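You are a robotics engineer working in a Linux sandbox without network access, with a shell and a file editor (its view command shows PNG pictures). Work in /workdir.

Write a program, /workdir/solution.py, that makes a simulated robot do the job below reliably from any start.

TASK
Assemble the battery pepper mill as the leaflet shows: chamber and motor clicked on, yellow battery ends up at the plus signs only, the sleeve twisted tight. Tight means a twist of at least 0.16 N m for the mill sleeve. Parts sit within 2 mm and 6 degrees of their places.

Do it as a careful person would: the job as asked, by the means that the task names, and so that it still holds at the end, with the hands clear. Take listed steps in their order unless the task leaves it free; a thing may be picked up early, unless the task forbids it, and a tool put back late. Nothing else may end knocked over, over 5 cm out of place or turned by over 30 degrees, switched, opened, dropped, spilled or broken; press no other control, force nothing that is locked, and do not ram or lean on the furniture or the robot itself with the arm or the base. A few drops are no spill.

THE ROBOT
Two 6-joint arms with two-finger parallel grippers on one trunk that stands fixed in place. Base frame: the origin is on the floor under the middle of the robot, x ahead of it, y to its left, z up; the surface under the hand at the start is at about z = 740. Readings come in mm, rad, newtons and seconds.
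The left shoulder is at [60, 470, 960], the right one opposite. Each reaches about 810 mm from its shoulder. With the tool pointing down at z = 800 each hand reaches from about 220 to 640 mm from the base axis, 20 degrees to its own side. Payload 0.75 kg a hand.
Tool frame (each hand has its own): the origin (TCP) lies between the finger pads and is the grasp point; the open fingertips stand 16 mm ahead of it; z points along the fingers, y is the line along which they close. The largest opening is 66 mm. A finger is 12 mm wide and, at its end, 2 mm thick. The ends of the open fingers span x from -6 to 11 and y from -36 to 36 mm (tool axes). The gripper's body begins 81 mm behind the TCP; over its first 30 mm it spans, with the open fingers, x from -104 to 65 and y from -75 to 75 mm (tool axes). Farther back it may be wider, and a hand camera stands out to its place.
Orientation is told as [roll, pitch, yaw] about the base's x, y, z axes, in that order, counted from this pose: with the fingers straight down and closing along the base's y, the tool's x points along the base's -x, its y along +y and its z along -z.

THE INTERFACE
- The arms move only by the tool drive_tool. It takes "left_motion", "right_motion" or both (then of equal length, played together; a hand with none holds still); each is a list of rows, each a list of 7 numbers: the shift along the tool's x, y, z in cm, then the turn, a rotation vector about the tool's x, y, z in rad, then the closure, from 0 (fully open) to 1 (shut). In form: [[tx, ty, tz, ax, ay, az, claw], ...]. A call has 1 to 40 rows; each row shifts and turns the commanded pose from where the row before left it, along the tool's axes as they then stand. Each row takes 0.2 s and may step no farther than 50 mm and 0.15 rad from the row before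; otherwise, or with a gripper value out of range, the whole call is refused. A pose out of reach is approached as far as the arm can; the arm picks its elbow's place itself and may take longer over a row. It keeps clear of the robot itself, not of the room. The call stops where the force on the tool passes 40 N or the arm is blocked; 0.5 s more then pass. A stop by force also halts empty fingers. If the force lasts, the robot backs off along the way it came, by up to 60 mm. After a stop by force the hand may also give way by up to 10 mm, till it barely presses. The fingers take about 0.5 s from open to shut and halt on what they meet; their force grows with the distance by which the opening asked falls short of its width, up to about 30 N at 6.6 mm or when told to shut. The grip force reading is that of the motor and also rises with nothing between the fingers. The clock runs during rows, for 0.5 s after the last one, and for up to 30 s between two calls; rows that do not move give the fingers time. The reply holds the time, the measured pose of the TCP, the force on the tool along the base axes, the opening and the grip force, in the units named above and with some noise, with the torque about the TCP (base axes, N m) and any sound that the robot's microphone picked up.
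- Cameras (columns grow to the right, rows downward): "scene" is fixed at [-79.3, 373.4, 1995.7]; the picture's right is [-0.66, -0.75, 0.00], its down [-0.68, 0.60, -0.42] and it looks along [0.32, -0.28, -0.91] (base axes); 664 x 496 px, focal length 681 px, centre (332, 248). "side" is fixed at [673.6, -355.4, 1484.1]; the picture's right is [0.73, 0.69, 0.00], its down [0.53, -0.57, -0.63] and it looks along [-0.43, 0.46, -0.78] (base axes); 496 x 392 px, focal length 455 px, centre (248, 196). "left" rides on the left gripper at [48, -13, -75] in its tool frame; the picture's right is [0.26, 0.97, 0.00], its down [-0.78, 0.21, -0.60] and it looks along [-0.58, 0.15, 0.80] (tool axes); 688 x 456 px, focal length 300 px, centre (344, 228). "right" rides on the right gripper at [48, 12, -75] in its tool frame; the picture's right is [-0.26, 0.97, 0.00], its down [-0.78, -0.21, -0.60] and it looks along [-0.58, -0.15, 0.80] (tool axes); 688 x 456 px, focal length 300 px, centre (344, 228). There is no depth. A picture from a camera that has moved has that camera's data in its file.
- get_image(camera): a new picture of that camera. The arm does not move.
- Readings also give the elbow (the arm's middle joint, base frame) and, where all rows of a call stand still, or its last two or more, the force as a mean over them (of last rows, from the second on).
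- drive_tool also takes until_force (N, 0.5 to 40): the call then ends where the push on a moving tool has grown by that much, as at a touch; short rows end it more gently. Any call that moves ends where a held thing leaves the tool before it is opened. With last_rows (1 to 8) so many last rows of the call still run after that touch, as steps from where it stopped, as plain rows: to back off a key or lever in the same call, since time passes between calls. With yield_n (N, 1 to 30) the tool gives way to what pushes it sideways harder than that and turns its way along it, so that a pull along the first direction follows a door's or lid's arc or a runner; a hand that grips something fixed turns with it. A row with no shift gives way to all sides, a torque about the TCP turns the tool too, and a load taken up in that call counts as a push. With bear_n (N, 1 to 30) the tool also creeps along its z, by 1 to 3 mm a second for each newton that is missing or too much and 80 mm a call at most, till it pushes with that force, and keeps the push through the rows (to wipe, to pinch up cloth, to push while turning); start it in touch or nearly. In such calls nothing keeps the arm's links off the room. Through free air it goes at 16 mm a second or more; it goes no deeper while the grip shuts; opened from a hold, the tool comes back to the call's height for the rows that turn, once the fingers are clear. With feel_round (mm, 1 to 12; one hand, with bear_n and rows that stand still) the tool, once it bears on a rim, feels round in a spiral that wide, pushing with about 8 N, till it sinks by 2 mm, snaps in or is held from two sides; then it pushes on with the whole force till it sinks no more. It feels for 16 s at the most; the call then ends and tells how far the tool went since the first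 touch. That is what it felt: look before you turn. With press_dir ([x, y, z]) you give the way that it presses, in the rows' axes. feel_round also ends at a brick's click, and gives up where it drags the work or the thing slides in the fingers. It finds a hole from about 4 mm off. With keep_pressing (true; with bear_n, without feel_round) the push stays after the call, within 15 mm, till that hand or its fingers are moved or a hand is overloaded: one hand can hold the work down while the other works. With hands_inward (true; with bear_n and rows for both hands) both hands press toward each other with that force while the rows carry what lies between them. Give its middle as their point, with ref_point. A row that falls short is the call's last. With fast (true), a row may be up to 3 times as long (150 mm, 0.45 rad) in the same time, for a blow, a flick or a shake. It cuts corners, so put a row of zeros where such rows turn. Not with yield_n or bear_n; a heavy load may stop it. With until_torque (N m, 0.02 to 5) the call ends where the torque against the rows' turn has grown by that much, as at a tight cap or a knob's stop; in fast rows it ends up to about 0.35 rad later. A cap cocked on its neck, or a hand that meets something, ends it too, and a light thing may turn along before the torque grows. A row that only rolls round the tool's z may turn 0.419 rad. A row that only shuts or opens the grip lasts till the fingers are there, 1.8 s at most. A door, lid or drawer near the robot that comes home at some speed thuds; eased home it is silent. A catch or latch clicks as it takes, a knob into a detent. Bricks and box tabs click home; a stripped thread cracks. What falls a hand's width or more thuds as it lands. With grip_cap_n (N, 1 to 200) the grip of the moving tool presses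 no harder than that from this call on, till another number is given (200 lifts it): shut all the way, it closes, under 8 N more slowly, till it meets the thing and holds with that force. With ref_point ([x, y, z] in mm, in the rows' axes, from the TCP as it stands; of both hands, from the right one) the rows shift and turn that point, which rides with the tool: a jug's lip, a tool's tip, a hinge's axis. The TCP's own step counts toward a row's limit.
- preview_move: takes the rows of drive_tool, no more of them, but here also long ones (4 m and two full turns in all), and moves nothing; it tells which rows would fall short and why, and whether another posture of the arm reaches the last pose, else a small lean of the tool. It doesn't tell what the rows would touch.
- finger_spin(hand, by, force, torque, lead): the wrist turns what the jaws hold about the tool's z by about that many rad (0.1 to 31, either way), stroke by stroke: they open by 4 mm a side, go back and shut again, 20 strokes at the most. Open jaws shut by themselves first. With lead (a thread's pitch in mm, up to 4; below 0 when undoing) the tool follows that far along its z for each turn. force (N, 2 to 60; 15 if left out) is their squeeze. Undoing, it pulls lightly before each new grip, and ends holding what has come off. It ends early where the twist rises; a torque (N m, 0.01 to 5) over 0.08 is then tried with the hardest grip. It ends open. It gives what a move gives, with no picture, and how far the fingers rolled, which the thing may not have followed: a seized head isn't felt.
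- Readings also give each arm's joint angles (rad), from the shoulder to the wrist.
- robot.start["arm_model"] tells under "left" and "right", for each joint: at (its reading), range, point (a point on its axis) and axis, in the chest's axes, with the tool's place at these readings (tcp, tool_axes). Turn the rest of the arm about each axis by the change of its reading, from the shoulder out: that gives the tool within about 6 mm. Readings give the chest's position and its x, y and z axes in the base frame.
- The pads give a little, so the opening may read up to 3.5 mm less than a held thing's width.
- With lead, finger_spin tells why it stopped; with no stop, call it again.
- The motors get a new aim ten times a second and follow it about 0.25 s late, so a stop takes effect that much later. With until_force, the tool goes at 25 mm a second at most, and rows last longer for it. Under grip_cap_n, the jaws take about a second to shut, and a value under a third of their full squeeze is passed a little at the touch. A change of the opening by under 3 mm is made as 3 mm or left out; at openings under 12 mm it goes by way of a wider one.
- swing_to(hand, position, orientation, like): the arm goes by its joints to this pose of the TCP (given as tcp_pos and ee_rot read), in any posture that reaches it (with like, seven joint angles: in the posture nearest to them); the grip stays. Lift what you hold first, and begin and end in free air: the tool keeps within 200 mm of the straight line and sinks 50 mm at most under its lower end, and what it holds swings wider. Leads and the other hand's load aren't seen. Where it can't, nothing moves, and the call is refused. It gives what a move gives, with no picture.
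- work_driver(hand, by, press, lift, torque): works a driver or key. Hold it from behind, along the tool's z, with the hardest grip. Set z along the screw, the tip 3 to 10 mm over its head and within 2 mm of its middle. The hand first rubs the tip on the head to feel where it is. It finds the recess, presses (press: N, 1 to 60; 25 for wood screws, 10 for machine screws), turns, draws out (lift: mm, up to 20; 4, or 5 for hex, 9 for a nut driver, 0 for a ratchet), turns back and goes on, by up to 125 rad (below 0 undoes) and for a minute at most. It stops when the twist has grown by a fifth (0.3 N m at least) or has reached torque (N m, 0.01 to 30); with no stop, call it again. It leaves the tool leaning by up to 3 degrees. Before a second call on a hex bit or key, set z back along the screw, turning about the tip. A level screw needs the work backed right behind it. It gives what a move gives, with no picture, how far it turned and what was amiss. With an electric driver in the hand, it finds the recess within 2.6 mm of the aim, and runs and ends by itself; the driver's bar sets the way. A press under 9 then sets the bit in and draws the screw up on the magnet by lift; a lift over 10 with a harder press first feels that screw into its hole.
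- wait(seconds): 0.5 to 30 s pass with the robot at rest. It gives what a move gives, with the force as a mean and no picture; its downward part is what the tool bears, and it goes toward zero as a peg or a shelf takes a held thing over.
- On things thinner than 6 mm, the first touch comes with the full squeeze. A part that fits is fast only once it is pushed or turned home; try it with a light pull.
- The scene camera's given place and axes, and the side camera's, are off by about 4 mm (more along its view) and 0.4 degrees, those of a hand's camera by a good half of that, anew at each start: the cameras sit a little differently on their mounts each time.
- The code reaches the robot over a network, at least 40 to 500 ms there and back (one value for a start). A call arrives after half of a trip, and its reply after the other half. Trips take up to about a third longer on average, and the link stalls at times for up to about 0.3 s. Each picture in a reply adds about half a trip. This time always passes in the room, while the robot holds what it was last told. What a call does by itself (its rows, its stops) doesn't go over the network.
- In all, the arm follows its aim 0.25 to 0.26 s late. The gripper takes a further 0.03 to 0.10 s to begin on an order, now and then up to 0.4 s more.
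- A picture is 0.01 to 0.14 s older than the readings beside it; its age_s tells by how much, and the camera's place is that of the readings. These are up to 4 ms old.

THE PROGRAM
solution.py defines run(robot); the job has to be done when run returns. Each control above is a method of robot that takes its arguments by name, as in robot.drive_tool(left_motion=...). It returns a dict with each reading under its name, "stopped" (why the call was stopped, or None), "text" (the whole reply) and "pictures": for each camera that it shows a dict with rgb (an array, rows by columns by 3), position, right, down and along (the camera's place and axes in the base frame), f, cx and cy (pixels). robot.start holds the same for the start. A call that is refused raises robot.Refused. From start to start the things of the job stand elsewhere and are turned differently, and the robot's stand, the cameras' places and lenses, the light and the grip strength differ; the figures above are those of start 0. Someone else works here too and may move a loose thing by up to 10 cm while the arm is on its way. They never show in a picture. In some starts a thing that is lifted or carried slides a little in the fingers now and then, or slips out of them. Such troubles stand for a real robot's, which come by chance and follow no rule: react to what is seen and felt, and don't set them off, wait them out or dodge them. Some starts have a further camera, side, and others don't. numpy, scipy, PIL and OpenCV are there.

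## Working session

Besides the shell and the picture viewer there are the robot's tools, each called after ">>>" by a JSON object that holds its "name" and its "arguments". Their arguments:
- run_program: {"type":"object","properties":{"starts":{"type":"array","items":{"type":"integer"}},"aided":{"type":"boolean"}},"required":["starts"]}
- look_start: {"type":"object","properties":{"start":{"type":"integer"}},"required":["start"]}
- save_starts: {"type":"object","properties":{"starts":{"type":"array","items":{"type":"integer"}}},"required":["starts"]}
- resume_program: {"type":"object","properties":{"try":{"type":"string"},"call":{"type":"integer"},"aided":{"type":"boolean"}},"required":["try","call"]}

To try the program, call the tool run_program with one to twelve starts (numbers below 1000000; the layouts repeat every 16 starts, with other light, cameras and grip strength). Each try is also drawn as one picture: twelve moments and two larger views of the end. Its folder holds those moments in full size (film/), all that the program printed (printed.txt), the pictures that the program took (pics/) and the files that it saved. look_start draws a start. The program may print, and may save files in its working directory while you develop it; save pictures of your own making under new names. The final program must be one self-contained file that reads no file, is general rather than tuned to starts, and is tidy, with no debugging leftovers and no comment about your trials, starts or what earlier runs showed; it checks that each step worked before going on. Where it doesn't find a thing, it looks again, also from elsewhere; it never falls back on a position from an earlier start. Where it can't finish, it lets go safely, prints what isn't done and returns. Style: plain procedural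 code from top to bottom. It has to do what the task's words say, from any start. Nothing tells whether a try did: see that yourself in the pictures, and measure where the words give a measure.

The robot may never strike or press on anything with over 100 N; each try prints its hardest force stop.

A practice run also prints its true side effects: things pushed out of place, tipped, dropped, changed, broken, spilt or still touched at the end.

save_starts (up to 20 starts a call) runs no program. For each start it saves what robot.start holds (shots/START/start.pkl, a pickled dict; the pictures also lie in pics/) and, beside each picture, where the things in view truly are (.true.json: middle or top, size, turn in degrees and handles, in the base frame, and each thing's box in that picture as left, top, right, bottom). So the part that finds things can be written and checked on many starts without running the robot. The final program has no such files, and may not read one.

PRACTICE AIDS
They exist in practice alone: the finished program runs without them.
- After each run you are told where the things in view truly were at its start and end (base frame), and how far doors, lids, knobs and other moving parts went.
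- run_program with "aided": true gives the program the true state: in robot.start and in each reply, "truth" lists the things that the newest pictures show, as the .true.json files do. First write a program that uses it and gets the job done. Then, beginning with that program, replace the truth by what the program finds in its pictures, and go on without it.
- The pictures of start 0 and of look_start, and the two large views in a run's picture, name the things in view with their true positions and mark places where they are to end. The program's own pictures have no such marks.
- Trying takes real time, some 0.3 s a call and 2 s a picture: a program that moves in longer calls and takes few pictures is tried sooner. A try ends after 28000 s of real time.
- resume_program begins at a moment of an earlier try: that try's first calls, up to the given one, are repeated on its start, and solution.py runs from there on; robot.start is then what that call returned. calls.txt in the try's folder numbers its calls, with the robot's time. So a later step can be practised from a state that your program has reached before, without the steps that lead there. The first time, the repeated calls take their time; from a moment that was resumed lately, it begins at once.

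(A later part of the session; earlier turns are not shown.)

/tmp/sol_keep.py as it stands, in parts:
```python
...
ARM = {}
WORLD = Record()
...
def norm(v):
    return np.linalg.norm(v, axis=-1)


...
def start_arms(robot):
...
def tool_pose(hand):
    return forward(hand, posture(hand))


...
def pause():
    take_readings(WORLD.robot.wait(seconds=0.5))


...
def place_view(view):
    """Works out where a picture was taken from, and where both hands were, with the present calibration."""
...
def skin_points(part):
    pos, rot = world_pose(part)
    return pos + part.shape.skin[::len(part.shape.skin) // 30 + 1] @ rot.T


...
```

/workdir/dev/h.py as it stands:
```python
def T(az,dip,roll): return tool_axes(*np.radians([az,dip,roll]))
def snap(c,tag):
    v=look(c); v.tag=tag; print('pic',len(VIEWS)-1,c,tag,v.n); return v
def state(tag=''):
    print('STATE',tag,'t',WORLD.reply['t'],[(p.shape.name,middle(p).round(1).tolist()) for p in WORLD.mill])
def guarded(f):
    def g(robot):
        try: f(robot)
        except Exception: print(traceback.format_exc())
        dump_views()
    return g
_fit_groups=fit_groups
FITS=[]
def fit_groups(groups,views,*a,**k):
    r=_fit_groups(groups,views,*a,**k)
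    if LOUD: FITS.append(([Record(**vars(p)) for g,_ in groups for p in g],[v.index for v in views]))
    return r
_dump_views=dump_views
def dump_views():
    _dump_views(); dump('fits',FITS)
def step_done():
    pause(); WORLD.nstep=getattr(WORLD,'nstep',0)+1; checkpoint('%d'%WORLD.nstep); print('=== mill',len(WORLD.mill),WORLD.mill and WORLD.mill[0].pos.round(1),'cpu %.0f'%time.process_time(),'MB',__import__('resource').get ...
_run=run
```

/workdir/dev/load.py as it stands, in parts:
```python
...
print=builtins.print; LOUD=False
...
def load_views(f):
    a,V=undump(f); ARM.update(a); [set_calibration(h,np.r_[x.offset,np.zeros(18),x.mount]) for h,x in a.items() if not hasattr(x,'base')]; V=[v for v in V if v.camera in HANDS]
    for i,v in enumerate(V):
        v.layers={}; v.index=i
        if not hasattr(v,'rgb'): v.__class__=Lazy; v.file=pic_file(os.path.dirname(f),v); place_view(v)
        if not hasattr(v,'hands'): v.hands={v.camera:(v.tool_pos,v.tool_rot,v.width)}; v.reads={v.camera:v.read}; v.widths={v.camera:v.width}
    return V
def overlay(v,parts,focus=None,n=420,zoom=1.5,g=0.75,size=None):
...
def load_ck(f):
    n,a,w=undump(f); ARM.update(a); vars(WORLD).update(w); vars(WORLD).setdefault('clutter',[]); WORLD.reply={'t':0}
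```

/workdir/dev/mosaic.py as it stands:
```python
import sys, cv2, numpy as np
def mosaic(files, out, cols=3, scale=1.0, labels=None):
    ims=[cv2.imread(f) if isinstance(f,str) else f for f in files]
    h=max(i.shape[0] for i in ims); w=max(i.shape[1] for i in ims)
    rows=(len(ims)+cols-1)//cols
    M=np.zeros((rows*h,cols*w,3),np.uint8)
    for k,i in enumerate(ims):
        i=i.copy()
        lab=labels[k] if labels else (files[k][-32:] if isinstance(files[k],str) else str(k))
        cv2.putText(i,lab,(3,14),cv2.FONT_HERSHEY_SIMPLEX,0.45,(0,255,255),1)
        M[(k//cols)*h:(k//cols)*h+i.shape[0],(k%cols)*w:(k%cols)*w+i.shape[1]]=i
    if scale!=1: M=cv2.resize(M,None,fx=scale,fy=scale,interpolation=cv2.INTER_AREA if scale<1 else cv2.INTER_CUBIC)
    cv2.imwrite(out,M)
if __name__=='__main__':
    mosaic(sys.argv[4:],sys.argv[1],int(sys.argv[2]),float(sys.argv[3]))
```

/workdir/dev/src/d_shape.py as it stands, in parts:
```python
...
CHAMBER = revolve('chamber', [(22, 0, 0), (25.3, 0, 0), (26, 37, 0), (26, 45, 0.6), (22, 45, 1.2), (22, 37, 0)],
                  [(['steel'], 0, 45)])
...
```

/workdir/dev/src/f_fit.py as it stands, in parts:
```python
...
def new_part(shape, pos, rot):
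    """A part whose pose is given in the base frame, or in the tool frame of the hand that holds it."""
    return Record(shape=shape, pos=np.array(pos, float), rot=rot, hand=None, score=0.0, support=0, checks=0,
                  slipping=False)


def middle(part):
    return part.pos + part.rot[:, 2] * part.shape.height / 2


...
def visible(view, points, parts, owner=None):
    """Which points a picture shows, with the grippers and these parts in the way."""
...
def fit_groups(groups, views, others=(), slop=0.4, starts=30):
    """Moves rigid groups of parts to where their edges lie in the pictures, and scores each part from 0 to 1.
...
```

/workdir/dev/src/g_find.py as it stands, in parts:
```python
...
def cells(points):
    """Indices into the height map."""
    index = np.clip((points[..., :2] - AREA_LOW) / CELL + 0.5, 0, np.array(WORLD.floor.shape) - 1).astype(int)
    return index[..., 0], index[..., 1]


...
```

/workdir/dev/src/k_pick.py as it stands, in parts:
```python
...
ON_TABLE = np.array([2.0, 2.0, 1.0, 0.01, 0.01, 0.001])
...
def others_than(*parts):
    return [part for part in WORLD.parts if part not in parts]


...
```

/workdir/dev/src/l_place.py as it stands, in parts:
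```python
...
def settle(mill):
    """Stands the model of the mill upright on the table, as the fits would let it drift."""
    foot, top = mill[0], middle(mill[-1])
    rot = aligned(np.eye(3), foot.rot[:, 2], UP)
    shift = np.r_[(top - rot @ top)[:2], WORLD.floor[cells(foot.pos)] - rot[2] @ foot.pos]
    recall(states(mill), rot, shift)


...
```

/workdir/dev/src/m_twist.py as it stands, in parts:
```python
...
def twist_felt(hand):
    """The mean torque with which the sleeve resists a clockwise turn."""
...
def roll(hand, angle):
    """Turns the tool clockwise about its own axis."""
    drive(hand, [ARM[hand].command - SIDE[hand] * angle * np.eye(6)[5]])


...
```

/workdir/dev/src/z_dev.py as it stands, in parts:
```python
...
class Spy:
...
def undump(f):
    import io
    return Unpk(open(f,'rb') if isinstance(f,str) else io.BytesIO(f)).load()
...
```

View /workdir/dev/m1.png

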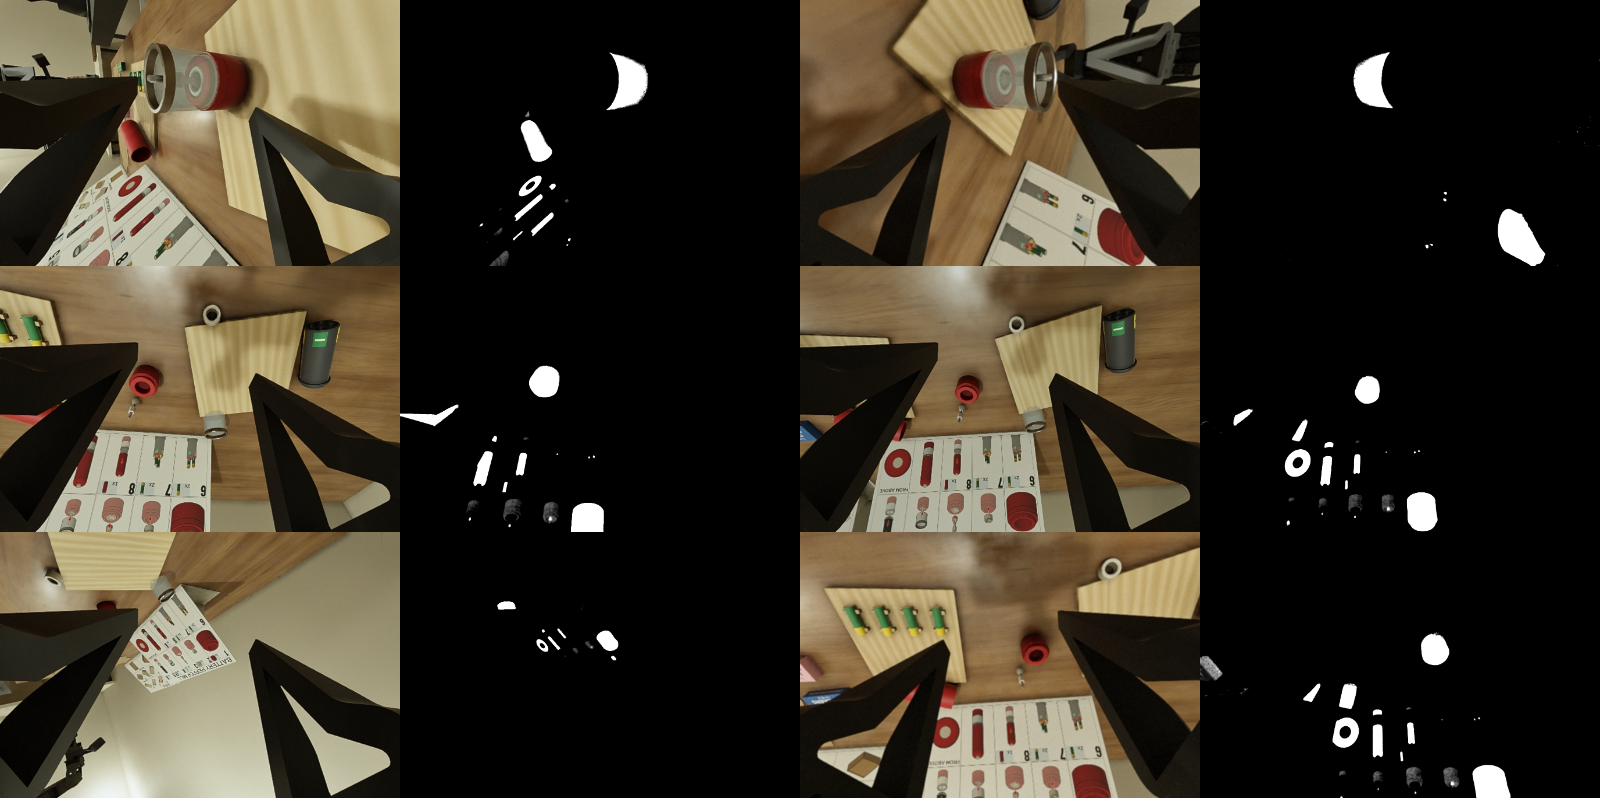

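```bash
cd /workdir && cat > /tmp/c1.py <<'E'
exec(open('dev/load.py').read())
run='runs/041_start215'
V=load_views(run+'/views.pkl'); load_ck(run+'/ck_8.pkl')
vs=[v for v in V if 411<v.n<=418]
for v in vs: place_view(v)
ch=[p for p in WORLD.parts if p.shape is CHAMBER][0]
LOUD=1
settle(WORLD.mill+[ch]); print(WORLD.mill[0].pos, WORLD.floor[cells(WORLD.mill[0].pos)])
fit_groups([(WORLD.mill+[ch],ON_TABLE*2)],vs,WORLD.parts)
ims=[overlay(v,WORLD.mill+[ch],focus=WORLD.mill[0],size=45,n=600) for v in vs]
fit_groups([([WORLD.mill[0]],np.array([2,2,2,.03,.03,.001]))],vs,WORLD.parts)
print(WORLD.mill[0].pos, ch.pos)
ims+=[overlay(v,WORLD.mill+[ch],focus=WORLD.mill[0],size=45,n=600) for v in vs]
mosaic(ims,'dev/m1.png',2)
E
python3 /tmp/c1.py; sed -n 60,80p dev/src/d_shape.py; for r in runs/041_* runs/039_*; do echo -n "$r "; grep -A1 "seated?" $r/log.txt | grep "DEV fit \[('chamber'" | head -1 | cut -c1-120; done
```

```text
[384.95 109.1  750.  ] 750.0
DEV fit [('foot', 0.16, 192), ('burr ring', 0.0, 0), ('burr shaft', 0.16, 40), ('chamber', 0.56, 499)] [[0.5, -2.9, -0.2, 0.3, -0.3, 0.0]] [-0.7 -0. ]
DEV fit [('foot', 0.33, 192)] [[-0.4, -0.7, 2.2, -1.0, 0.4, -0.0]] [-0.2  0.2]
[385.08 105.25 752.04] [385.39 106.11 784.01]
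    return np.concatenate([np.broadcast_arrays(*mark) for mark in marks], axis=1)


FOOT = revolve('foot', [(0, 0, 0), (26, 0, 0.6), (26, 33, 0.3), (21.8, 33, 0), (21.8, 41, 1), (13.3, 41, 1.2),
                        (13.3, 25, 0), (0, 25, 0)], [(['red'], 0, 41)])
RING = revolve('burr ring', [(8.3, 0, 0.5), (13, 0, 0.8), (13, 16, 0.8), (8.3, 16, 1.2)], [(['steel'], 0, 16)])
SHAFT = revolve('burr shaft', [(0, 0, 0), (8, 0, 0.6), (8, 6.5, 0), (3.9, 18, 0), (2.8, 18, 0), (2.8, 27, 0),
                               (5.6, 29, 0), (5.6, 42, 0), (2.8, 42, 0), (2.8, 55.5, 0), (1.4, 58, 0), (0, 58, 0)],
                [(['steel'], 0, 18), (['steel'], 22, 58)], smooth=[9])
CHAMBER = revolve('chamber', [(22, 0, 0), (25.3, 0, 0), (26, 37, 0), (26, 45, 0.6), (22, 45, 1.2), (22, 37, 0)],
                  [(['steel'], 0, 45)])
MOTOR = revolve('motor', [(0, 3, 0), (3.3, 3, 0), (5.8, 0, 0), (21.7, 0, 1), (21.7, 7, 0), (26, 7, 0.5), (26, 11, 0.5),
                          (22.8, 11, 0), (22.8, 105, 0.8), (0, 105, 0)],
                [(['dark'], 0, 75), (['dark', 'green', 'yellow'], 75, 105)], motor_marks())
BATTERY = revolve('battery', [(0, 0, 0), (7, 0, 0.5), (7, 35, 0), (7, 49.2, 0.6), (2.7, 49.2, 0), (2.7, 50.3, 0),
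                              (0, 50.3, 0)], [(['green'], 0, 35), (['yellow'], 35, 49)])
SLEEVE = revolve('sleeve', [(23.1, 0, 0.8), (26, 0, 0.3), (26, 124, 0), (24.4, 130, 0), (18.6, 138, 0), (10, 138, 0),
                            (10, 146, 1), (0, 146, 0), (0, 115, 0), (23.1, 115, 0)], [(['red'], 0, 138)], smooth=[2, 3, 4])


# ---------------------------------------------------------------- shape of a gripper
runs/041_start208 DEV fit [('chamber', 0.18, 760), ('foot', 0.58, 310), ('burr ring', 0.71, 46), ('burr shaft', 0.48, 175)] [[-0.1, 0.1, 0
runs/041_start209 DEV fit [('chamber', 0.61, 495), ('foot', 0.38, 192), ('burr ring', 0.0, 0), ('burr shaft', 0.42, 44)] [[0.0, 0.0, -0.0,
runs/041_start211 DEV fit [('chamber', 0.63, 499), ('foot', 0.49, 191), ('burr ring', 0.0, 0), ('burr shaft', 0.45, 42)] [[0.0, -0.0, -0.0
runs/041_start212 DEV fit [('chamber', 0.63, 488), ('foot', 0.41, 197), ('burr ring', 0.0, 0), ('burr shaft', 0.36, 33)] [[0.0, -0.1, -0.0
runs/041_start213 DEV fit [('chamber', 0.62, 498), ('foot', 0.37, 192), ('burr ring', 0.0, 0), ('burr shaft', 0.51, 47)] [[0.0, 0.1, -0.0,
runs/041_start215 DEV fit [('chamber', 0.58, 486), ('foot', 0.23, 187), ('burr ring', 0.0, 0), ('burr shaft', 0.43, 41)] [[-0.0, -0.1, 0.1
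runs/041_start220 DEV fit [('chamber', 0.2, 694), ('foot', 0.59, 328), ('burr ring', 0.7, 56), ('burr shaft', 0.49, 160)] [[-0.1, -0.2, 0.
runs/041_start221 DEV fit [('chamber', 0.62, 511), ('foot', 0.42, 192), ('burr ring', 0.0, 0), ('burr shaft', 0.47, 45)] [[0.0, 0.0, -0.0,
runs/041_start222 DEV fit [('chamber', 0.6, 502), ('foot', 0.42, 192), ('burr ring', 0.0, 0), ('burr shaft', 0.16, 42)] [[0.1, 0.1, -0.0, 
runs/041_start223 DEV fit [('chamber', 0.61, 508), ('foot', 0.31, 187), ('burr ring', 0.0, 0), ('burr shaft', 0.26, 38)] [[0.0, 0.0, -0.0,
runs/039_start193 DEV fit [('chamber', 0.67, 495), ('foot', 0.39, 192), ('burr ring', 0.0, 0), ('burr shaft', 0.36, 33)] [[-0.0, 0.1, -0.1
runs/039_start194 DEV fit [('chamber', 0.67, 491), ('foot', 0.4, 194), ('burr ring', 0.0, 0), ('burr shaft', 0.36, 32)] [[0.0, 0.0, -0.0, 
runs/039_start195 DEV fit [('chamber', 0.66, 421), ('foot', 0.5, 198), ('burr ring', 0.0, 0), ('burr shaft', 0.35, 24)] [[0.0, -0.0, 0.0, 
runs/039_start196 DEV fit [('chamber', 0.61, 494), ('foot', 0.38, 196), ('burr ring', 0.0, 0), ('burr shaft', 0.38, 33)] [[-0.0, -0.0, -0.
runs/039_start198 DEV fit [('chamber', 0.67, 492), ('foot', 0.37, 198), ('burr ring', 0.0, 0), ('burr shaft', 0.41, 32)] [[0.0, 0.0, -0.0,
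runs/039_start200 DEV fit [('chamber', 0.65, 424), ('foot', 0.45, 196), ('burr ring', 0.0, 0), ('burr shaft', 0.39, 24)] [[-0.0, -0.1, -0.
runs/039_start201 DEV fit [('chamber', 0.61, 423), ('foot', 0.43, 197), ('burr ring', 0.0, 0), ('burr shaft', 0.35, 24)] [[0.0, -0.1, -0.1
runs/039_start202 DEV fit [('chamber', 0.61, 490), ('foot', 0.34, 194), ('burr ring', 0.0, 0), ('burr shaft', 0.28, 45)] [[0.1, 0.1, -0.1,
runs/039_start203 DEV fit [('chamber', 0.7, 509), ('foot', 0.45, 193), ('burr ring', 0.0, 0), ('burr shaft', 0.52, 41)] [[0.0, 0.0, -0.0, 
runs/039_start207 DEV fit [('chamber', 0.65, 500), ('foot', 0.39, 192), ('burr ring', 0.0, 0), ('burr shaft', 0.49, 41)] [[0.0, 0.0, -0.0,
```

View /workdir/dev/m1.png

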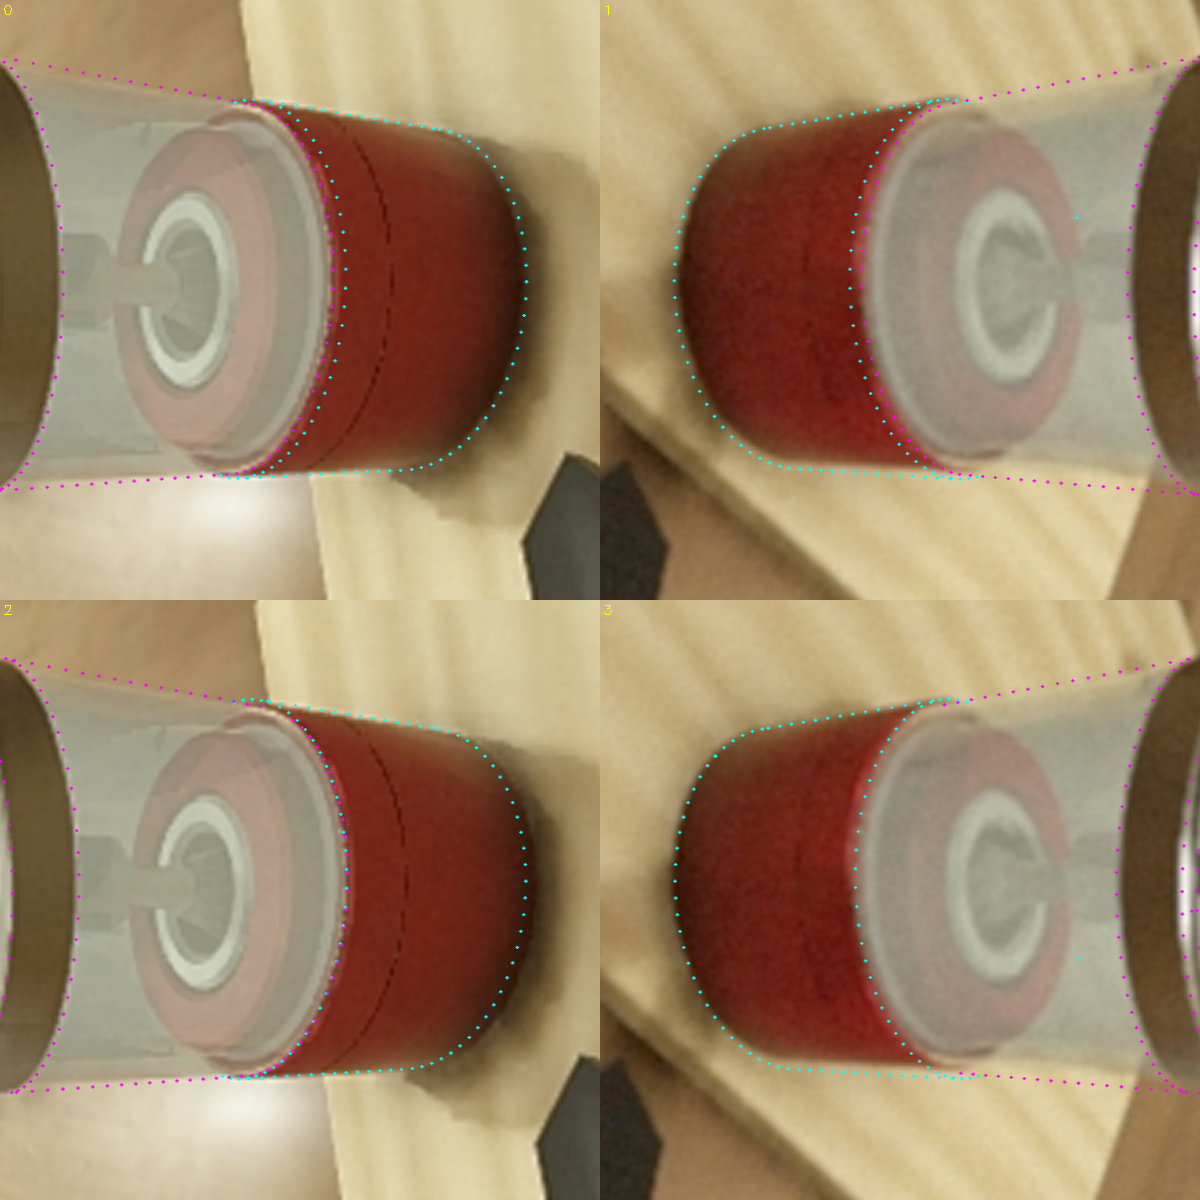

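```bash
cd /workdir && for r in runs/039_* runs/041_*; do echo "$r: $(grep -E '^[0-9]+ s: ' $r/log.txt | cut -c1-90 | head -8 | tr '\n' '|')"; done | cut -c1-520; cat dev/src/i_look.py; cat dev/src/m_twist.py
```

```text
runs/039_start193: 162 s: the foot is not where it was taken to be|1636 s: something is in the way where the sleeve is to be set down|2062 s: the motor has come loose|2159 s: the motor has come loose|2243 s: the motor has come loose|2324 s: the motor has come loose|2412 s: the motor has come loose|2495 s: the motor has come loose|
runs/039_start194: 225 s: the burr ring is not seen where it lay a moment ago|241 s: the burr ring is not where it was taken to be|657 s: the motor is not where it was taken to be|1118 s: the right hand was stopped: stopped in row 4 (right hand): the held thing left the|
runs/039_start195: 1802 s: the motor has come loose|1883 s: the motor has come loose|1956 s: the motor has come loose|
runs/039_start196: 
runs/039_start198: 224 s: the foot is not where it was taken to be|
runs/039_start200: 
runs/039_start201: 874 s: the right hand was stopped: stopped in row 4 (right hand): the held thing left the |
runs/039_start202: 1316 s: the mill is not where it was taken to be|1448 s: the sleeve has slid in the fingers|1732 s: the sleeve does not feel tight yet|
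runs/039_start203: 981 s: the right hand was stopped: stopped in row 4 (right hand): the held thing left the |1390 s: the right hand was stopped: stopped in row 4 (right hand): the held thing left the|2017 s: the battery is not where it was taken to be|2319 s: the sleeve stops 93 mm over its place|2678 s: the sleeve does not feel tight yet|
runs/039_start207: 
runs/041_start208: 483 s: the chamber is not where it was taken to be|1854 s: the sleeve does not feel tight yet|2094 s: the sleeve does not feel tight yet|
runs/041_start209: 
runs/041_start211: 1201 s: the left hand finds no way to bring the battery to the mill|1509 s: the left hand was stopped: stopped in row 4 (left hand): the held thing left the t|
runs/041_start212: 271 s: the foot has slid in the fingers|342 s: the fingers did not get hold of the burr ring|1021 s: the right hand was stopped: stopped in row 4 (right hand): the held thing left the|1442 s: the fingers did not get hold of the battery|
runs/041_start213: 139 s: the foot is not where it was taken to be|1363 s: the pictures do not show the mill and its next part as they should be|
runs/041_start215: 564 s: the chamber is not where it was taken to be|670 s: not to be seen: foot|800 s: not to be seen: foot, burr shaft|929 s: not to be seen: foot, burr shaft|1050 s: not to be seen: foot, burr shaft|1176 s: not to be seen: foot, burr shaft|1301 s: not to be seen: foot|1424 s: not to be seen: foot, burr shaft|
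runs/041_start220: 360 s: something is in the way where the burr shaft is to be set down|374 s: the burr shaft has slid in the fingers|396 s: something is in the way where the burr shaft is to be set down|401 s: the burr shaft has slid in the fingers|428 s: the burr shaft is not where it was taken to be|529 s: not to be seen: chamber|795 s: there is no way to take the chamber to its place|810 s: there is no way to take the chamber to its place|
runs/041_start221: 
runs/041_start222: 166 s: the foot has slid in the fingers|178 s: the foot has to be taken anew|726 s: the motor was not home: 4.2 mm and 1 degrees off|1242 s: the battery is not where it was taken to be|
runs/041_start223: 
# ---------------------------------------------------------------- looking closely

def camera_postures(hand, target, distances):
    """Postures from which a hand's camera sees a point beyond its fingertips."""
    distance, *angles = np.reshape(np.meshgrid(distances, np.arange(0, 360, 20), (0, 15, 30, 50, 70, 90),
                                               (0, 180, 90, -90)), (4, -1))
    rot, (place, axes) = tool_axes(*np.radians(angles)), camera_mount(hand)
    aim = place + distance[:, None] * (axes @ unit(np.array([0, -0.3, 1])))
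    q = inverse(hand, target - np.einsum('nij,nj->ni', rot, aim), rot)
    return q[leeway(q) > 0.08]


def planned_view(hand, q):
    """Where a picture in this posture would be taken from."""
    (pos, rot), (place, axes), partner = forward(hand, q), camera_mount(hand, ARM[hand].mount), OTHER[hand]
    hands = {hand: (pos, rot, ARM[hand].width), partner: (*tool_pose(partner), ARM[partner].width)}
    return Record(camera=hand, pos=pos + rot @ place, rot=rot @ axes, hands=hands, f=300.0,
                  centre=np.array([344, 228]), rgb=np.empty((456, 688, 0)))


def information(eyes, target):
    """How well pictures from these places fix a point, in each direction."""
    sight = eyes - target
    across = np.eye(3) - 0.95 * unit(sight)[..., :, None] * unit(sight)[..., None, :]
    return across * (150 / norm(sight)[..., None, None]) ** 1.5


def whims(count):
    """Small random costs, so that a step that has failed is tried in another way."""
    return 0.15 * min(WORLD.troubles, 3) * WORLD.rng.random(count)


def look_at(hand, points, views=(), ignore=(), distance=130.0, others=(None,), steepest=1.0):
    """A picture of some points, from where it adds most to the views at hand; None if there is no such place.

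    The parts to ignore hide nothing. The arm stays clear of the other one in each of the other postures.
    """
    target, parts = points.mean(axis=0), [part for part in WORLD.parts if part not in ignore]
    if ARM[hand].width < FULL_OPENING - 3 and not ARM[hand].held:
        set_opening(hand, FULL_OPENING)
    known = 0.03 * np.eye(3) + sum(information(view.pos, target) * visible(view, points, parts).mean()
                                   for view in views)
    q = camera_postures(hand, target, distance * np.array([1, 1.3, 1.7, 2.3]))
    pos, rot = forward(hand, q)
    eyes = pos + rot @ camera_mount(hand)[0]
    gains = information(eyes, target)
    costs = sweep(q, posture(hand)) / 2500 + 6 * (unit(eyes - target)[:, 2] - steepest).clip(min=0) + whims(len(q))
    hopes, choices = np.log(np.linalg.det(known + gains)) - costs, []
    for i in np.argsort(-hopes):
        if len(choices) > 2 and hopes[i] < max(choices)[0]:
            break
        if all(clearance(hand, q[i], load=ARM[hand].held, other=other)[0] > 22 for other in others):
            share = visible(planned_view(hand, q[i]), points, parts).mean()
            if share > 0.3:
                choices.append((np.log(np.linalg.det(known + share ** 2 * gains[i])) - costs[i], i))
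    for _, i in sorted(choices, reverse=True)[:3]:
        path = plan_path(hand, q[i])
        if path:
            take_path(hand, path)
            return steady_look(hand)
    return None


def steady_look(hand):
    pause()
    return look(hand)


def skin_points(part):
    pos, rot = world_pose(part)
    return pos + part.shape.skin[::len(part.shape.skin) // 30 + 1] @ rot.T


def inspect(hand, part, count, views=()):
    """Takes more close pictures of a part."""
    views = list(views)
    for _ in range(count):
        view = look_at(hand, skin_points(part), views, [part], 110 + 0.5 * part.shape.height, steepest=0.9)
        views += [view] if view else []
    return views


# ---------------------------------------------------------------- twisting the sleeve tight

WOUND_UP = 2.7
# Torques in N m: what has to be felt, with a margin over the 0.16 asked for; what is enough once the last of
# the thread has been turned; and what ends the turn at once.
TIGHT_TWIST, FIRM_TWIST, MOST_TWIST = 0.21, 0.23, 0.55
HOLDING_RISES = (0.0, 1.0, 2.0, 4.5)


def twist_felt(hand):
    """The mean torque with which the sleeve resists a clockwise turn."""
    readings = []
    for _ in range(4):
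        pause()
        readings.append(-ARM[hand].moment @ tool_pose(hand)[1][:, 2])
    return np.mean(readings)


def roll(hand, angle):
    """Turns the tool clockwise about its own axis."""
    drive(hand, [ARM[hand].command - SIDE[hand] * angle * np.eye(6)[5]])


def twist_home(idle):
    """Turns on in small steps and gives the twists felt. Turning for longer than needed can unclick the motor."""
    felt = []
    for count in range(1, 20):
        roll(TURNER, 0.075)
        felt.append(twist_felt(TURNER) - idle)
        TRACE.append('%.2f%s' % (felt[-1], rel_step()))  # DEV
        if count > 1 and (felt[-1] > MOST_TWIST or count >= 8 and min(felt[-2:]) > FIRM_TWIST):
            break
    print('DEV twist', round(idle, 2), *TRACE, ARM[TURNER].force, WORLD.sounds); TRACE.clear()  # DEV
    return felt


def grip_sleeve():
    """Takes the sleeve from above, with the wrist wound up for a long turn."""
    sleeve, rot = on_mill(SLEEVE), tool_axes(0.0, np.pi / 2, 0.0)
    top = sleeve.pos - rot @ TURNING_GRIP.pos
    q = inverse(TURNER, *tool_poses(TURNING_GRIP, sleeve.pos + stand_off(TURNING_GRIP) * UP, np.eye(3)))
    if np.isnan(q).all():
        raise Trouble('the sleeve is out of reach from above')
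    goal = q[np.nanargmin(np.abs(q[:, 5] - SIDE[TURNER] * WOUND_UP))]
    set_opening(TURNER, FULL_OPENING)
    travel(TURNER, goal)
    band = sleeve.pos + np.concatenate([ring_points(27.0, height, AZIMUTHS[::3]) for height in (0, 110, 135)])
    side = look_at(HOLDER, band, [], [], 190.0, [goal, inverse(TURNER, top, forward(TURNER, goal)[1])], steepest=0.4)
    measure([side, steady_look(TURNER)], 1.5)
    rel('before')  # DEV
    grasp(TURNER, sleeve, TURNING_GRIP, forward(TURNER, goal)[1])


def hold_mill(rise):
    """Takes the mill from the side. At rise 0 the pads reach up to the motor's flange, but not to the sleeve."""
    motor, choices = on_mill(MOTOR), []
    for grip in HOLDING_GRIPS:
        pos, rot = tool_poses(grip, motor.pos + rise * UP, np.eye(3))
        value, q = ease(HOLDER, pos, rot, [-stand_off(grip) * rot[..., 2]])
        good = value > 0
        for postures in q[:, good] if good.any() else ():
            value[good] *= ramp(clearance(HOLDER, postures, FULL_OPENING, ignore=WORLD.mill), 3, 20) ** 0.5
        choices.append((value, q, grip))
    value, q, grip = max(choices, key=lambda choice: choice[0].max())
    set_opening(HOLDER, FULL_OPENING)
    best = choose(HOLDER, value, q[1], 'hold the mill')
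    measure([steady_look(HOLDER)], 1.0)
    grasp(HOLDER, new_part(CHAMBER, motor.pos + rise * UP, motor.rot), grip, forward(HOLDER, q[0, best])[1])
    rel('held')  # DEV
    print('DEV holder', (tool_pose(HOLDER)[0] + 5 * tool_pose(HOLDER)[1][:, 2] - WORLD.mill[0].pos).round(1), value.max())  # DEV


def release_mill():
    open_and_leave(HOLDER, FULL_OPENING, -stand_off(HOLDING_GRIPS[0]) * tool_pose(HOLDER)[1][:, 2])


def click_on_again():
    """Draws the sleeve and the motor a little off the chamber, and presses them down until the motor snaps in."""
    hold_mill(-6.0)
    pos, rot = tool_pose(TURNER)
    glide(TURNER, pos + 5 * UP, rot, np.zeros(3), UP)
    WORLD.sounds = ''
    glide(TURNER, pos, rot, np.zeros(3), -UP)
    press(TURNER, np.zeros(3), 40)
    WORLD.motor_loose = not clicked()
    release_mill()


def tighten():
    """Runs the sleeve down its thread, then twists it tight, pressing down meanwhile.

    The motor can turn in the chamber, so the other hand holds the mill by the motor's flange.
    """
    arm, sleeve, foot = ARM[TURNER], on_mill(SLEEVE), on_mill(FOOT)
    park(HOLDER)
    grip_sleeve()
    idle, lag, way = twist_felt(TURNER), arm.command - arm.read, yielding(TURNER, np.zeros(3))
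    WORLD.sounds = ''
    if not WORLD.tight:
        drive(TURNER, [arm.command + 7 * way])
        for _ in range(4 * (not WORLD.twists)):
            roll(TURNER, 0.78)
        sleeve.pos = foot.pos + (SEATS[SLEEVE][0] - THREAD_LENGTH) * foot.rot[:, 2]
        drive(TURNER, [arm.command + 12 * way])
        hold_mill(HOLDING_RISES[WORLD.twists % len(HOLDING_RISES)])
        WORLD.twists += 1
        felt = twist_home(idle)
        WORLD.tight = np.mean(sorted(felt)[-2:]) > TIGHT_TWIST
        WORLD.motor_loose |= 'pop' in WORLD.sounds
        roll(TURNER, -felt[-1] / 12)
        release_mill()
        drive(TURNER, [arm.read + lag], rest=2)
    if WORLD.motor_loose:
        click_on_again()
    open_and_leave(TURNER, FULL_OPENING, stand_off(TURNING_GRIP) * UP)
    measure([steady_look(HOLDER), look(TURNER)], 1.0)
    rel('after')  # DEV
    if WORLD.motor_loose or not WORLD.tight:
        raise Trouble('the motor has come loose' if WORLD.tight else 'the sleeve does not feel tight yet')
```

```bash
cd /workdir && cat > /tmp/c3.py <<'E'
exec(open('dev/load.py').read())
import re,time
for run in sys.argv[1:]:
    run=glob.glob('runs/'+run)[0]
    V=load_views(run+'/views.pkl')
    cks=sorted([int(re.findall(r'ck_(\d+)',f)[0]) for f in glob.glob(run+'/ck_*.pkl')])
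    out=[]; t0=time.process_time(); cnt=0
    for k in cks[:-1]:
        n1,_,w1=undump(run+'/ck_%d.pkl'%(k+1)); n0=undump(run+'/ck_%d.pkl'%k)[0]
        load_ck(run+'/ck_%d.pkl'%k)
        if w1['surveys']!=WORLD.surveys: continue
        vs=[v for v in V if n0<v.n<=n1][:4]
        for v in vs: place_view(v)
        for p in others_than(*WORLD.mill):
            if p.hand or p.checks: continue
            if not any(o.shape is p.shape and not o.hand and norm(middle(o)-middle(p))<1e-6 for o in w1['parts']): continue
            sh=[v for v in vs if norm(v.pos-middle(p))<400 and visible(v,skin_points(p),[o for o in others_than(p) if not o.hand]).mean()>0.7]
            if sh:
                q=new_part(p.shape,p.pos,p.rot)
                fit_groups([([q],ON_TABLE*[2.5,2.5,1,1,1,1])],sh,[o for o in others_than(p) if not o.hand],starts=60); cnt+=1
                if q.score<0.33: out.append('%d:%s(%d,%.2f,%d,%d)'%(k,p.shape.name[-5:],len(sh),q.score,q.support,min(norm(v.pos-middle(p)) for v in sh)))
        for v in vs: v.layers={}; vars(v).pop('_rgb',None)
    print(run[5:],cnt,'%.0fs'%(time.process_time()-t0),*out,flush=True)
E
export OMP_NUM_THREADS=1; (python3 /tmp/c3.py 041_start220 041_start208 041_start209 041_start211 041_start212 041_start213 041_start221 041_start222 041_start223 > /tmp/c3a.txt 2>&1 &) ; python3 /tmp/c3.py 039_start193 039_start194 039_start195 039_start196 039_start198 039_start200 039_start201 039_start202 039_start203 039_start207; sleep 5; cat /tmp/c3a.txt
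```

```text
039_start193 28 3s 4:ttery(1,0.29,45,253) 7:ttery(1,0.24,61,368) 9:motor(1,0.30,113,304) 11:ttery(1,0.22,59,376) 12:ttery(1,0.30,64,232) 13:ttery(1,0.24,54,369)
039_start194 37 4s 8:ttery(2,0.33,108,356) 10:motor(3,0.02,703,199) 11:motor(1,0.02,160,320)
039_start195 34 3s
039_start196 34 3s 2:ttery(1,0.24,61,318) 2:ttery(1,0.31,59,359) 2:ttery(1,0.33,64,279) 3:motor(1,0.32,200,290) 8:motor(1,0.31,159,333) 9:ttery(1,0.31,47,354) 13:ttery(2,0.32,171,167) 13:ttery(2,0.31,156,198)
039_start198 39 4s 4:ttery(2,0.31,106,273) 4:ttery(3,0.31,195,237) 17:ttery(3,0.30,211,203)
039_start200 30 3s 9:ttery(1,0.32,58,265) 11:ttery(1,0.31,39,328)
039_start201 34 4s 5:motor(1,0.25,206,274) 6:ttery(1,0.28,47,381) 7:motor(1,0.32,138,312) 8:motor(1,0.19,209,212) 12:ttery(1,0.27,35,395)
039_start202 34 3s 2:ttery(1,0.15,41,376) 2:ttery(1,0.25,56,289) 2:ttery(1,0.17,52,332) 2:ttery(1,0.25,62,248) 3:ttery(3,0.33,170,306) 3:ttery(2,0.30,122,234) 3:ttery(3,0.28,157,268) 3:ttery(1,0.31,60,244) 4:ttery(1,0.17,49,341) 4:ttery(1,0.21,41,256) 4:ttery(1,0.16,53,298) 6:ttery(1,0.33,42,290) 6:ttery(1,0.28,36,333)
039_start203 30 3s 16:ttery(1,0.31,93,168)
039_start207 39 3s 4:ttery(1,0.32,52,364) 7:ttery(1,0.29,61,371) 8:ttery(1,0.30,39,344)
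041_start220 7 1s 3:shaft(1,0.31,79,191) 11:ttery(1,0.32,55,278)
041_start208 30 3s 1:motor(1,0.33,215,181) 4:ttery(1,0.31,71,255) 4:ttery(1,0.27,63,335) 4:ttery(1,0.25,67,294) 5:ttery(1,0.27,52,372) 7:ttery(1,0.27,59,377) 16:ttery(2,0.32,101,223) 17:leeve(1,0.05,90,342) 20:leeve(1,0.05,166,215)
041_start209 26 3s 8:ttery(1,0.32,58,306) 8:ttery(1,0.32,44,388) 11:ttery(1,0.29,42,369) 12:ttery(2,0.30,156,196) 12:ttery(3,0.32,265,143) 14:ttery(4,0.32,322,157)
041_start211 32 3s 4:ttery(1,0.32,50,396) 11:ttery(1,0.33,59,300)
041_start212 42 4s 8:ttery(1,0.32,61,372) 9:ttery(1,0.33,33,333) 13:ttery(1,0.25,41,382) 14:ttery(1,0.28,39,385)
041_start213 37 3s 10:ttery(1,0.29,54,388) 10:ttery(1,0.30,58,306)
041_start221 28 3s 2:ttery(1,0.31,50,381) 2:ttery(1,0.19,52,337) 2:ttery(1,0.30,54,294) 3:motor(1,0.25,123,356) 10:ttery(1,0.33,54,320) 13:ttery(1,0.31,58,363) 14:ttery(2,0.25,158,166) 14:ttery(2,0.25,146,198) 16:leeve(1,0.04,163,195) 16:ttery(1,0.26,64,159)
041_start222 37 4s 3:ttery(1,0.27,63,320) 7:ttery(1,0.25,52,306) 13:ttery(1,0.29,50,393)
041_start223 44 3s 1:ttery(2,0.30,123,239) 2:ttery(1,0.28,47,277) 2:ttery(1,0.25,40,357) 2:ttery(1,0.27,45,316) 3:shaft(1,0.31,58,392) 4:ttery(1,0.28,58,302) 4:ttery(1,0.25,52,373) 4:ttery(1,0.28,54,336) 5:ttery(1,0.28,54,323) 5:ttery(1,0.30,58,287) 7:ttery(1,0.24,61,378) 8:ttery(1,0.32,56,311) 12:ttery(2,0.27,142,178) 12:ttery(3,0.24,197,202) 13:ttery(1,0.30,50,377) 15:ttery(1,0.32,52,349)
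```

```bash
cd /workdir && for r in runs/041_*; do echo "== $r"; grep -E "DEV twist|DEV rel after|DEV holder" $r/log.txt | cut -c1-420 | sed 's/\[(.*)\]//'; done
```

```text
== runs/041_start208
DEV holder [ 0.8  0.4 74.8] 0.8197980583734366
DEV twist 0.02 0.17(273,86,22) 0.16(277,86,23) 0.16(280,84,23) 0.13(282,82,23) 0.12(284,79,24) 0.10(285,76,23) 0.11(286,73,24) 0.11(288,71,21) 0.08(289,67,23) 0.10(291,65,22) 0.12(292,62,23) 0.15(292,58,22) 0.14(292,54,22) 0.08(292,49,21) 0.10(292,45,22) 0.09(292,41,21) 0.08(292,37,20) 0.11(293,33,21) 0.07(293,29,26) [ 4.  -3.5 25.5] 
DEV rel after  292.0
DEV holder [-0.6  0.6 74.7] 0.8825408109695208
DEV twist -0.02 0.17(292,24,23) 0.16(292,20,19) 0.19(292,16,22) 0.18(292,12,22) 0.12(292,8,20) 0.16(293,5,23) 0.12(292,0,20) 0.14(293,-3,18) 0.12(293,-7,20) 0.19(292,-11,20) 0.19(292,-15,17) 0.19(292,-18,21) 0.14(292,-22,18) 0.17(292,-26,20) 0.14(293,-29,20) 0.17(292,-33,18) 0.16(293,-36,18) 0.17(292,-40,17) 0.18(292,-43,20) [ 3.5 -4.7 20.1] 
DEV rel after  292.0
DEV holder [ 0.   0.2 76.5] 0.8677768181631677
DEV twist 0.02 0.38(292,-45,25) 0.32(292,-49,22) 0.12(292,-54,21) 0.08(292,-58,23) 0.13(293,-62,27) 0.14(293,-66,25) 0.20(292,-71,22) 0.24(293,-74,23) 0.32(292,-78,21) [-0.4  2.1 21.3] 
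DEV rel after  293.0
== runs/041_start209
DEV holder [-0.  -0.1 74.1] 1.0
DEV twist 0.0 0.12(134,51,22) 0.16(137,50,18) 0.16(140,48,20) 0.11(141,45,22) 0.13(143,43,19) 0.11(145,41,18) 0.10(146,38,20) 0.17(147,35,19) 0.24(149,33,17) 0.23(152,32,20) 0.27(155,31,18) 0.27(156,29,18) [-0.8  0.1 17.5] 
DEV rel after  156.0
== runs/041_start211
DEV holder [ 1.2  0.3 74.6] 1.0
DEV twist 0.01 0.18(208,31,24) 0.16(213,31,24) 0.14(217,31,23) 0.28(221,31,20) 0.30(224,30,21) 0.29(228,30,20) 0.34(230,29,21) [-0.1  0.8 21.1] 
DEV rel after  230.0
== runs/041_start212
DEV holder [-0.7  0.1 74.4] 1.0
DEV twist -0.03 0.15(290,48,18) 0.20(293,46,20) 0.15(295,44,19) 0.17(296,41,17) 0.20(299,39,20) 0.18(301,37,18) 0.20(302,34,21) 0.18(304,31,20) 0.16(305,28,19) 0.17(306,25,19) 0.17(308,22,19) 0.18(308,18,20) 0.18(310,15,19) 0.15(311,12,18) 0.23(312,9,18) 0.21(312,5,18) 0.19(312,1,19) 0.19(312,-4,19) 0.17(312,-8,17) [-1.3  2.9 16.8] 
DEV rel after  312.0
== runs/041_start213
DEV holder [ 0.   0.7 75.6] 1.0
DEV twist 0.0 0.20(332,85,22) 0.20(335,84,22) 0.20(339,84,23) 0.34(342,83,21) 0.36(345,82,22) 0.31(349,81,22) 0.39(352,80,26) [ 2.7 -3.7 26.2] 
DEV rel after  352.0
== runs/041_start215
== runs/041_start220
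== runs/041_start221
DEV holder [ 1.5  0.5 74.5] 0.7790343205949084
DEV twist -0.02 0.18(21,83,17) 0.20(25,83,19) 0.36(28,83,21) 0.30(33,83,18) 0.34(37,83,23) 0.37(40,82,15) 0.36(42,80,21) [ 1.7 -2.  21.3] 
DEV rel after  42.0
== runs/041_start222
DEV holder [-1.3 -0.  74.8] 0.5208408398035665
DEV twist 0.02 0.06(285,5,22) 0.15(288,3,20) 0.19(291,2,19) 0.24(293,1,19) 0.28(297,1,17) 0.17(299,1,20) -0.06(299,1,19) 0.28(299,1,18) 0.32(302,0,16) [ 1.9  0.1 16. ] 
DEV rel after  303.0
== runs/041_start223
DEV holder [-0.1 -0.7 74.1] 0.6042338622293856
DEV twist -0.03 0.16(216,-30,21) 0.16(219,-32,22) 0.18(220,-34,21) 0.27(224,-34,19) 0.35(227,-36,20) 0.35(230,-37,18) 0.38(234,-37,21) [-0.2  2.  21. ] 
DEV rel after  234.0
```

```bash
cd /workdir && for r in runs/041_*; do echo "== $r $(grep -E "DEV rel" $r/log.txt | sed 's/\[(.*)\]//' | cut -c9- | tr '\n' ';')"; done; grep -E "DEV rel" runs/041_start208/log.txt | cut -c1-200; for r in runs/027* runs/028* runs/029* runs/030*; do echo $r; tail -5 $r/log.txt | cut -c1-300; done | head -60
```

```text
== runs/041_start208 before  112.0;held  271.0;after  292.0;before  292.0;held  292.0;after  292.0;before  292.0;held  293.0;after  293.0;
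== runs/041_start209 before  336.0;held  130.0;after  156.0;
== runs/041_start211 before  50.0;held  206.0;after  230.0;
== runs/041_start212 before  132.0;held  287.0;after  312.0;
== runs/041_start213 before  171.0;held  329.0;after  352.0;
== runs/041_start215 
== runs/041_start220 
== runs/041_start221 before  223.0;held  17.0;after  42.0;
== runs/041_start222 before  125.0;held  283.0;after  303.0;
== runs/041_start223 before  59.0;held  213.0;after  234.0;
DEV rel before [('hamber', -123.0, 797.0), ('r unit', 107.0, 865.0), ('sleeve', -5.0, 899.0)] 112.0
DEV rel held [('hamber', -143.0, 796.0), ('r unit', 87.0, 864.0), ('sleeve', 176.0, 896.0)] 271.0
DEV rel after [('hamber', -144.0, 797.0), ('r unit', 28.0, 865.0), ('sleeve', 96.0, 896.0)] 292.0
DEV rel before [('hamber', -144.0, 797.0), ('r unit', 28.0, 865.0), ('sleeve', 96.0, 896.0)] 292.0
DEV rel held [('hamber', -145.0, 796.0), ('r unit', 28.0, 864.0), ('sleeve', 96.0, 896.0)] 292.0
DEV rel after [('hamber', -145.0, 797.0), ('r unit', -43.0, 865.0), ('sleeve', 25.0, 896.0)] 292.0
DEV rel before [('hamber', -145.0, 797.0), ('r unit', -43.0, 865.0), ('sleeve', 25.0, 896.0)] 292.0
DEV rel held [('hamber', -145.0, 796.0), ('r unit', -42.0, 864.0), ('sleeve', 25.0, 896.0)] 293.0
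DEV rel after [('hamber', -146.0, 797.0), ('r unit', -78.0, 865.0), ('sleeve', -11.0, 896.0)] 293.0
runs/027_start0
seat 262 lag 0.0245 tw 0.309 R -0.30 [371.2 137.4 930.2] [-0.  0.  9.] 
seat 266 lag 0.0207 tw 0.215 R -0.17 [371.3 137.7 930.3] [-2.  4.  6.] ch -118 mo 51 sl -49 rel 180
seat 269 lag 0.0209 tw 0.276 R -0.29 [371.8 138.1 930.3] [ 3. -3. 11.] 
seat 272 lag 0.0292 tw 0.335 R -0.26 [371.8 138.2 930.3] [ 3. -2. 11.] 
seat 276 lag 0.0267 tw 0.379 R -0.29 [371.6 138.  930.3] [-2.  5.  4.] ch -118 mo 41 sl -59 rel 180
runs/028_start0
undo 217.4 lag -0.0190 tw -0.258 R 0.21 930.4 4.0 ch -112 mo 84 sl -2 rel 166 z 760 797 865 896
undo 214.6 lag -0.0200 tw -0.230 R 0.20 930.4 3.0 ch -112 mo 84 sl 1 rel 163 z 760 797 865 896
undo 211.6 lag -0.0166 tw -0.235 R 0.17 930.4 6.0 ch -112 mo 84 sl 4 rel 160 z 760 797 865 896
undo 208.5 lag -0.0129 tw -0.160 R 0.14 930.5 6.0 ch -112 mo 84 sl 7 rel 157 z 760 797 865 896
undo 205.4 lag -0.0099 tw -0.138 R 0.08 930.5 4.0 ch -112 mo 84 sl 10 rel 154 z 760 797 865 896
runs/029_start0
DEV press 8 [-1.2  2.  -1.4] [ 0.5  0.3 -0.2] [-0.9  1.9 -3.7]
DEV press 12 [-1.1  2.  -1.4] [ 0.5  0.3 -0.2] [-4.8  5.9 -2.4]
DEV press 16 [-1.7  1.8 -7.8] [ 1.1  1.  -0.3] [-8.2  9.2 -3.5]
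DEV eased 16 [ 1.  -1.  -3.3] [ 2.2 -1.8 -8.4]
pressed 245.0 lag -0.0008 tw 0.010 R 0.04 932.6 -7.0 ch -111 mo 75 sl -33 rel 188 z 760 797 879 905
runs/030_start0
DEV press 20 [-0.7  1.  -5.6] [ 0.5  0.5 -0. ] [-9.   8.4  2. ]
DEV press 24 [-0.2  0.6 -5.8] [ 0.7  0.5 -0. ] [-8.1  9.   8.4]
DEV press 28 [ 0.1  0.3 -5.8] [ 0.8  0.6 -0. ] [-5.6  5.7 14.1]
DEV eased 28 [ 0.2  0.2 -5.4] [ 3.6 -3.6 -0.9]
pressed 291.2 lag 0.0021 tw 0.023 R -0.01 930.0 -3.0 ch -137 mo 25 sl -75 rel 180 z 761 797 865 897
```

```bash
cd /workdir && cat dev/build.py && cat > dev/p3.py <<'E'
@guarded
def run(robot):
    start_arms(Spy(robot))
    for hand in ('left',):
        out=[]
        for sign in (1,-1,1):
            for i in range(7):
                roll(hand,sign*0.075); out.append('%.3f'%twist_felt(hand))
            out.append('|')
        one=[]
        for i in range(12):
            pause(); one.append(-ARM[hand].moment @ tool_pose(hand)[1][:, 2])
        builtins.print(' '.join(out), 'sd %.3f'%np.std(one), 'lag', (ARM[hand].command-ARM[hand].read)[5].round(4))
E
python3 dev/build.py dev/p3.py
```

```text
import sys,glob,base64,zlib,os
# usage: build.py experiment.py [checkpoint.pkl]   |   build.py final
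src=''.join(open(f).read() for f in sorted(glob.glob('dev/src/[a-y]_*.py')))
if sys.argv[1]=='final':
    src=''.join(l for l in src.splitlines(True) if not l.rstrip().endswith('# DEV'))
else:
    src+=open('dev/src/z_dev.py').read()
    if len(sys.argv)>2: src+='BLOB=%r\n'%base64.b64encode(zlib.compress(open(sys.argv[2],'rb').read())).decode()
    src+=open('dev/h.py').read()+open(sys.argv[1]).read()
compile(src,'solution.py','exec')
open('solution.py','w').write(src.rstrip()+'\n')
```

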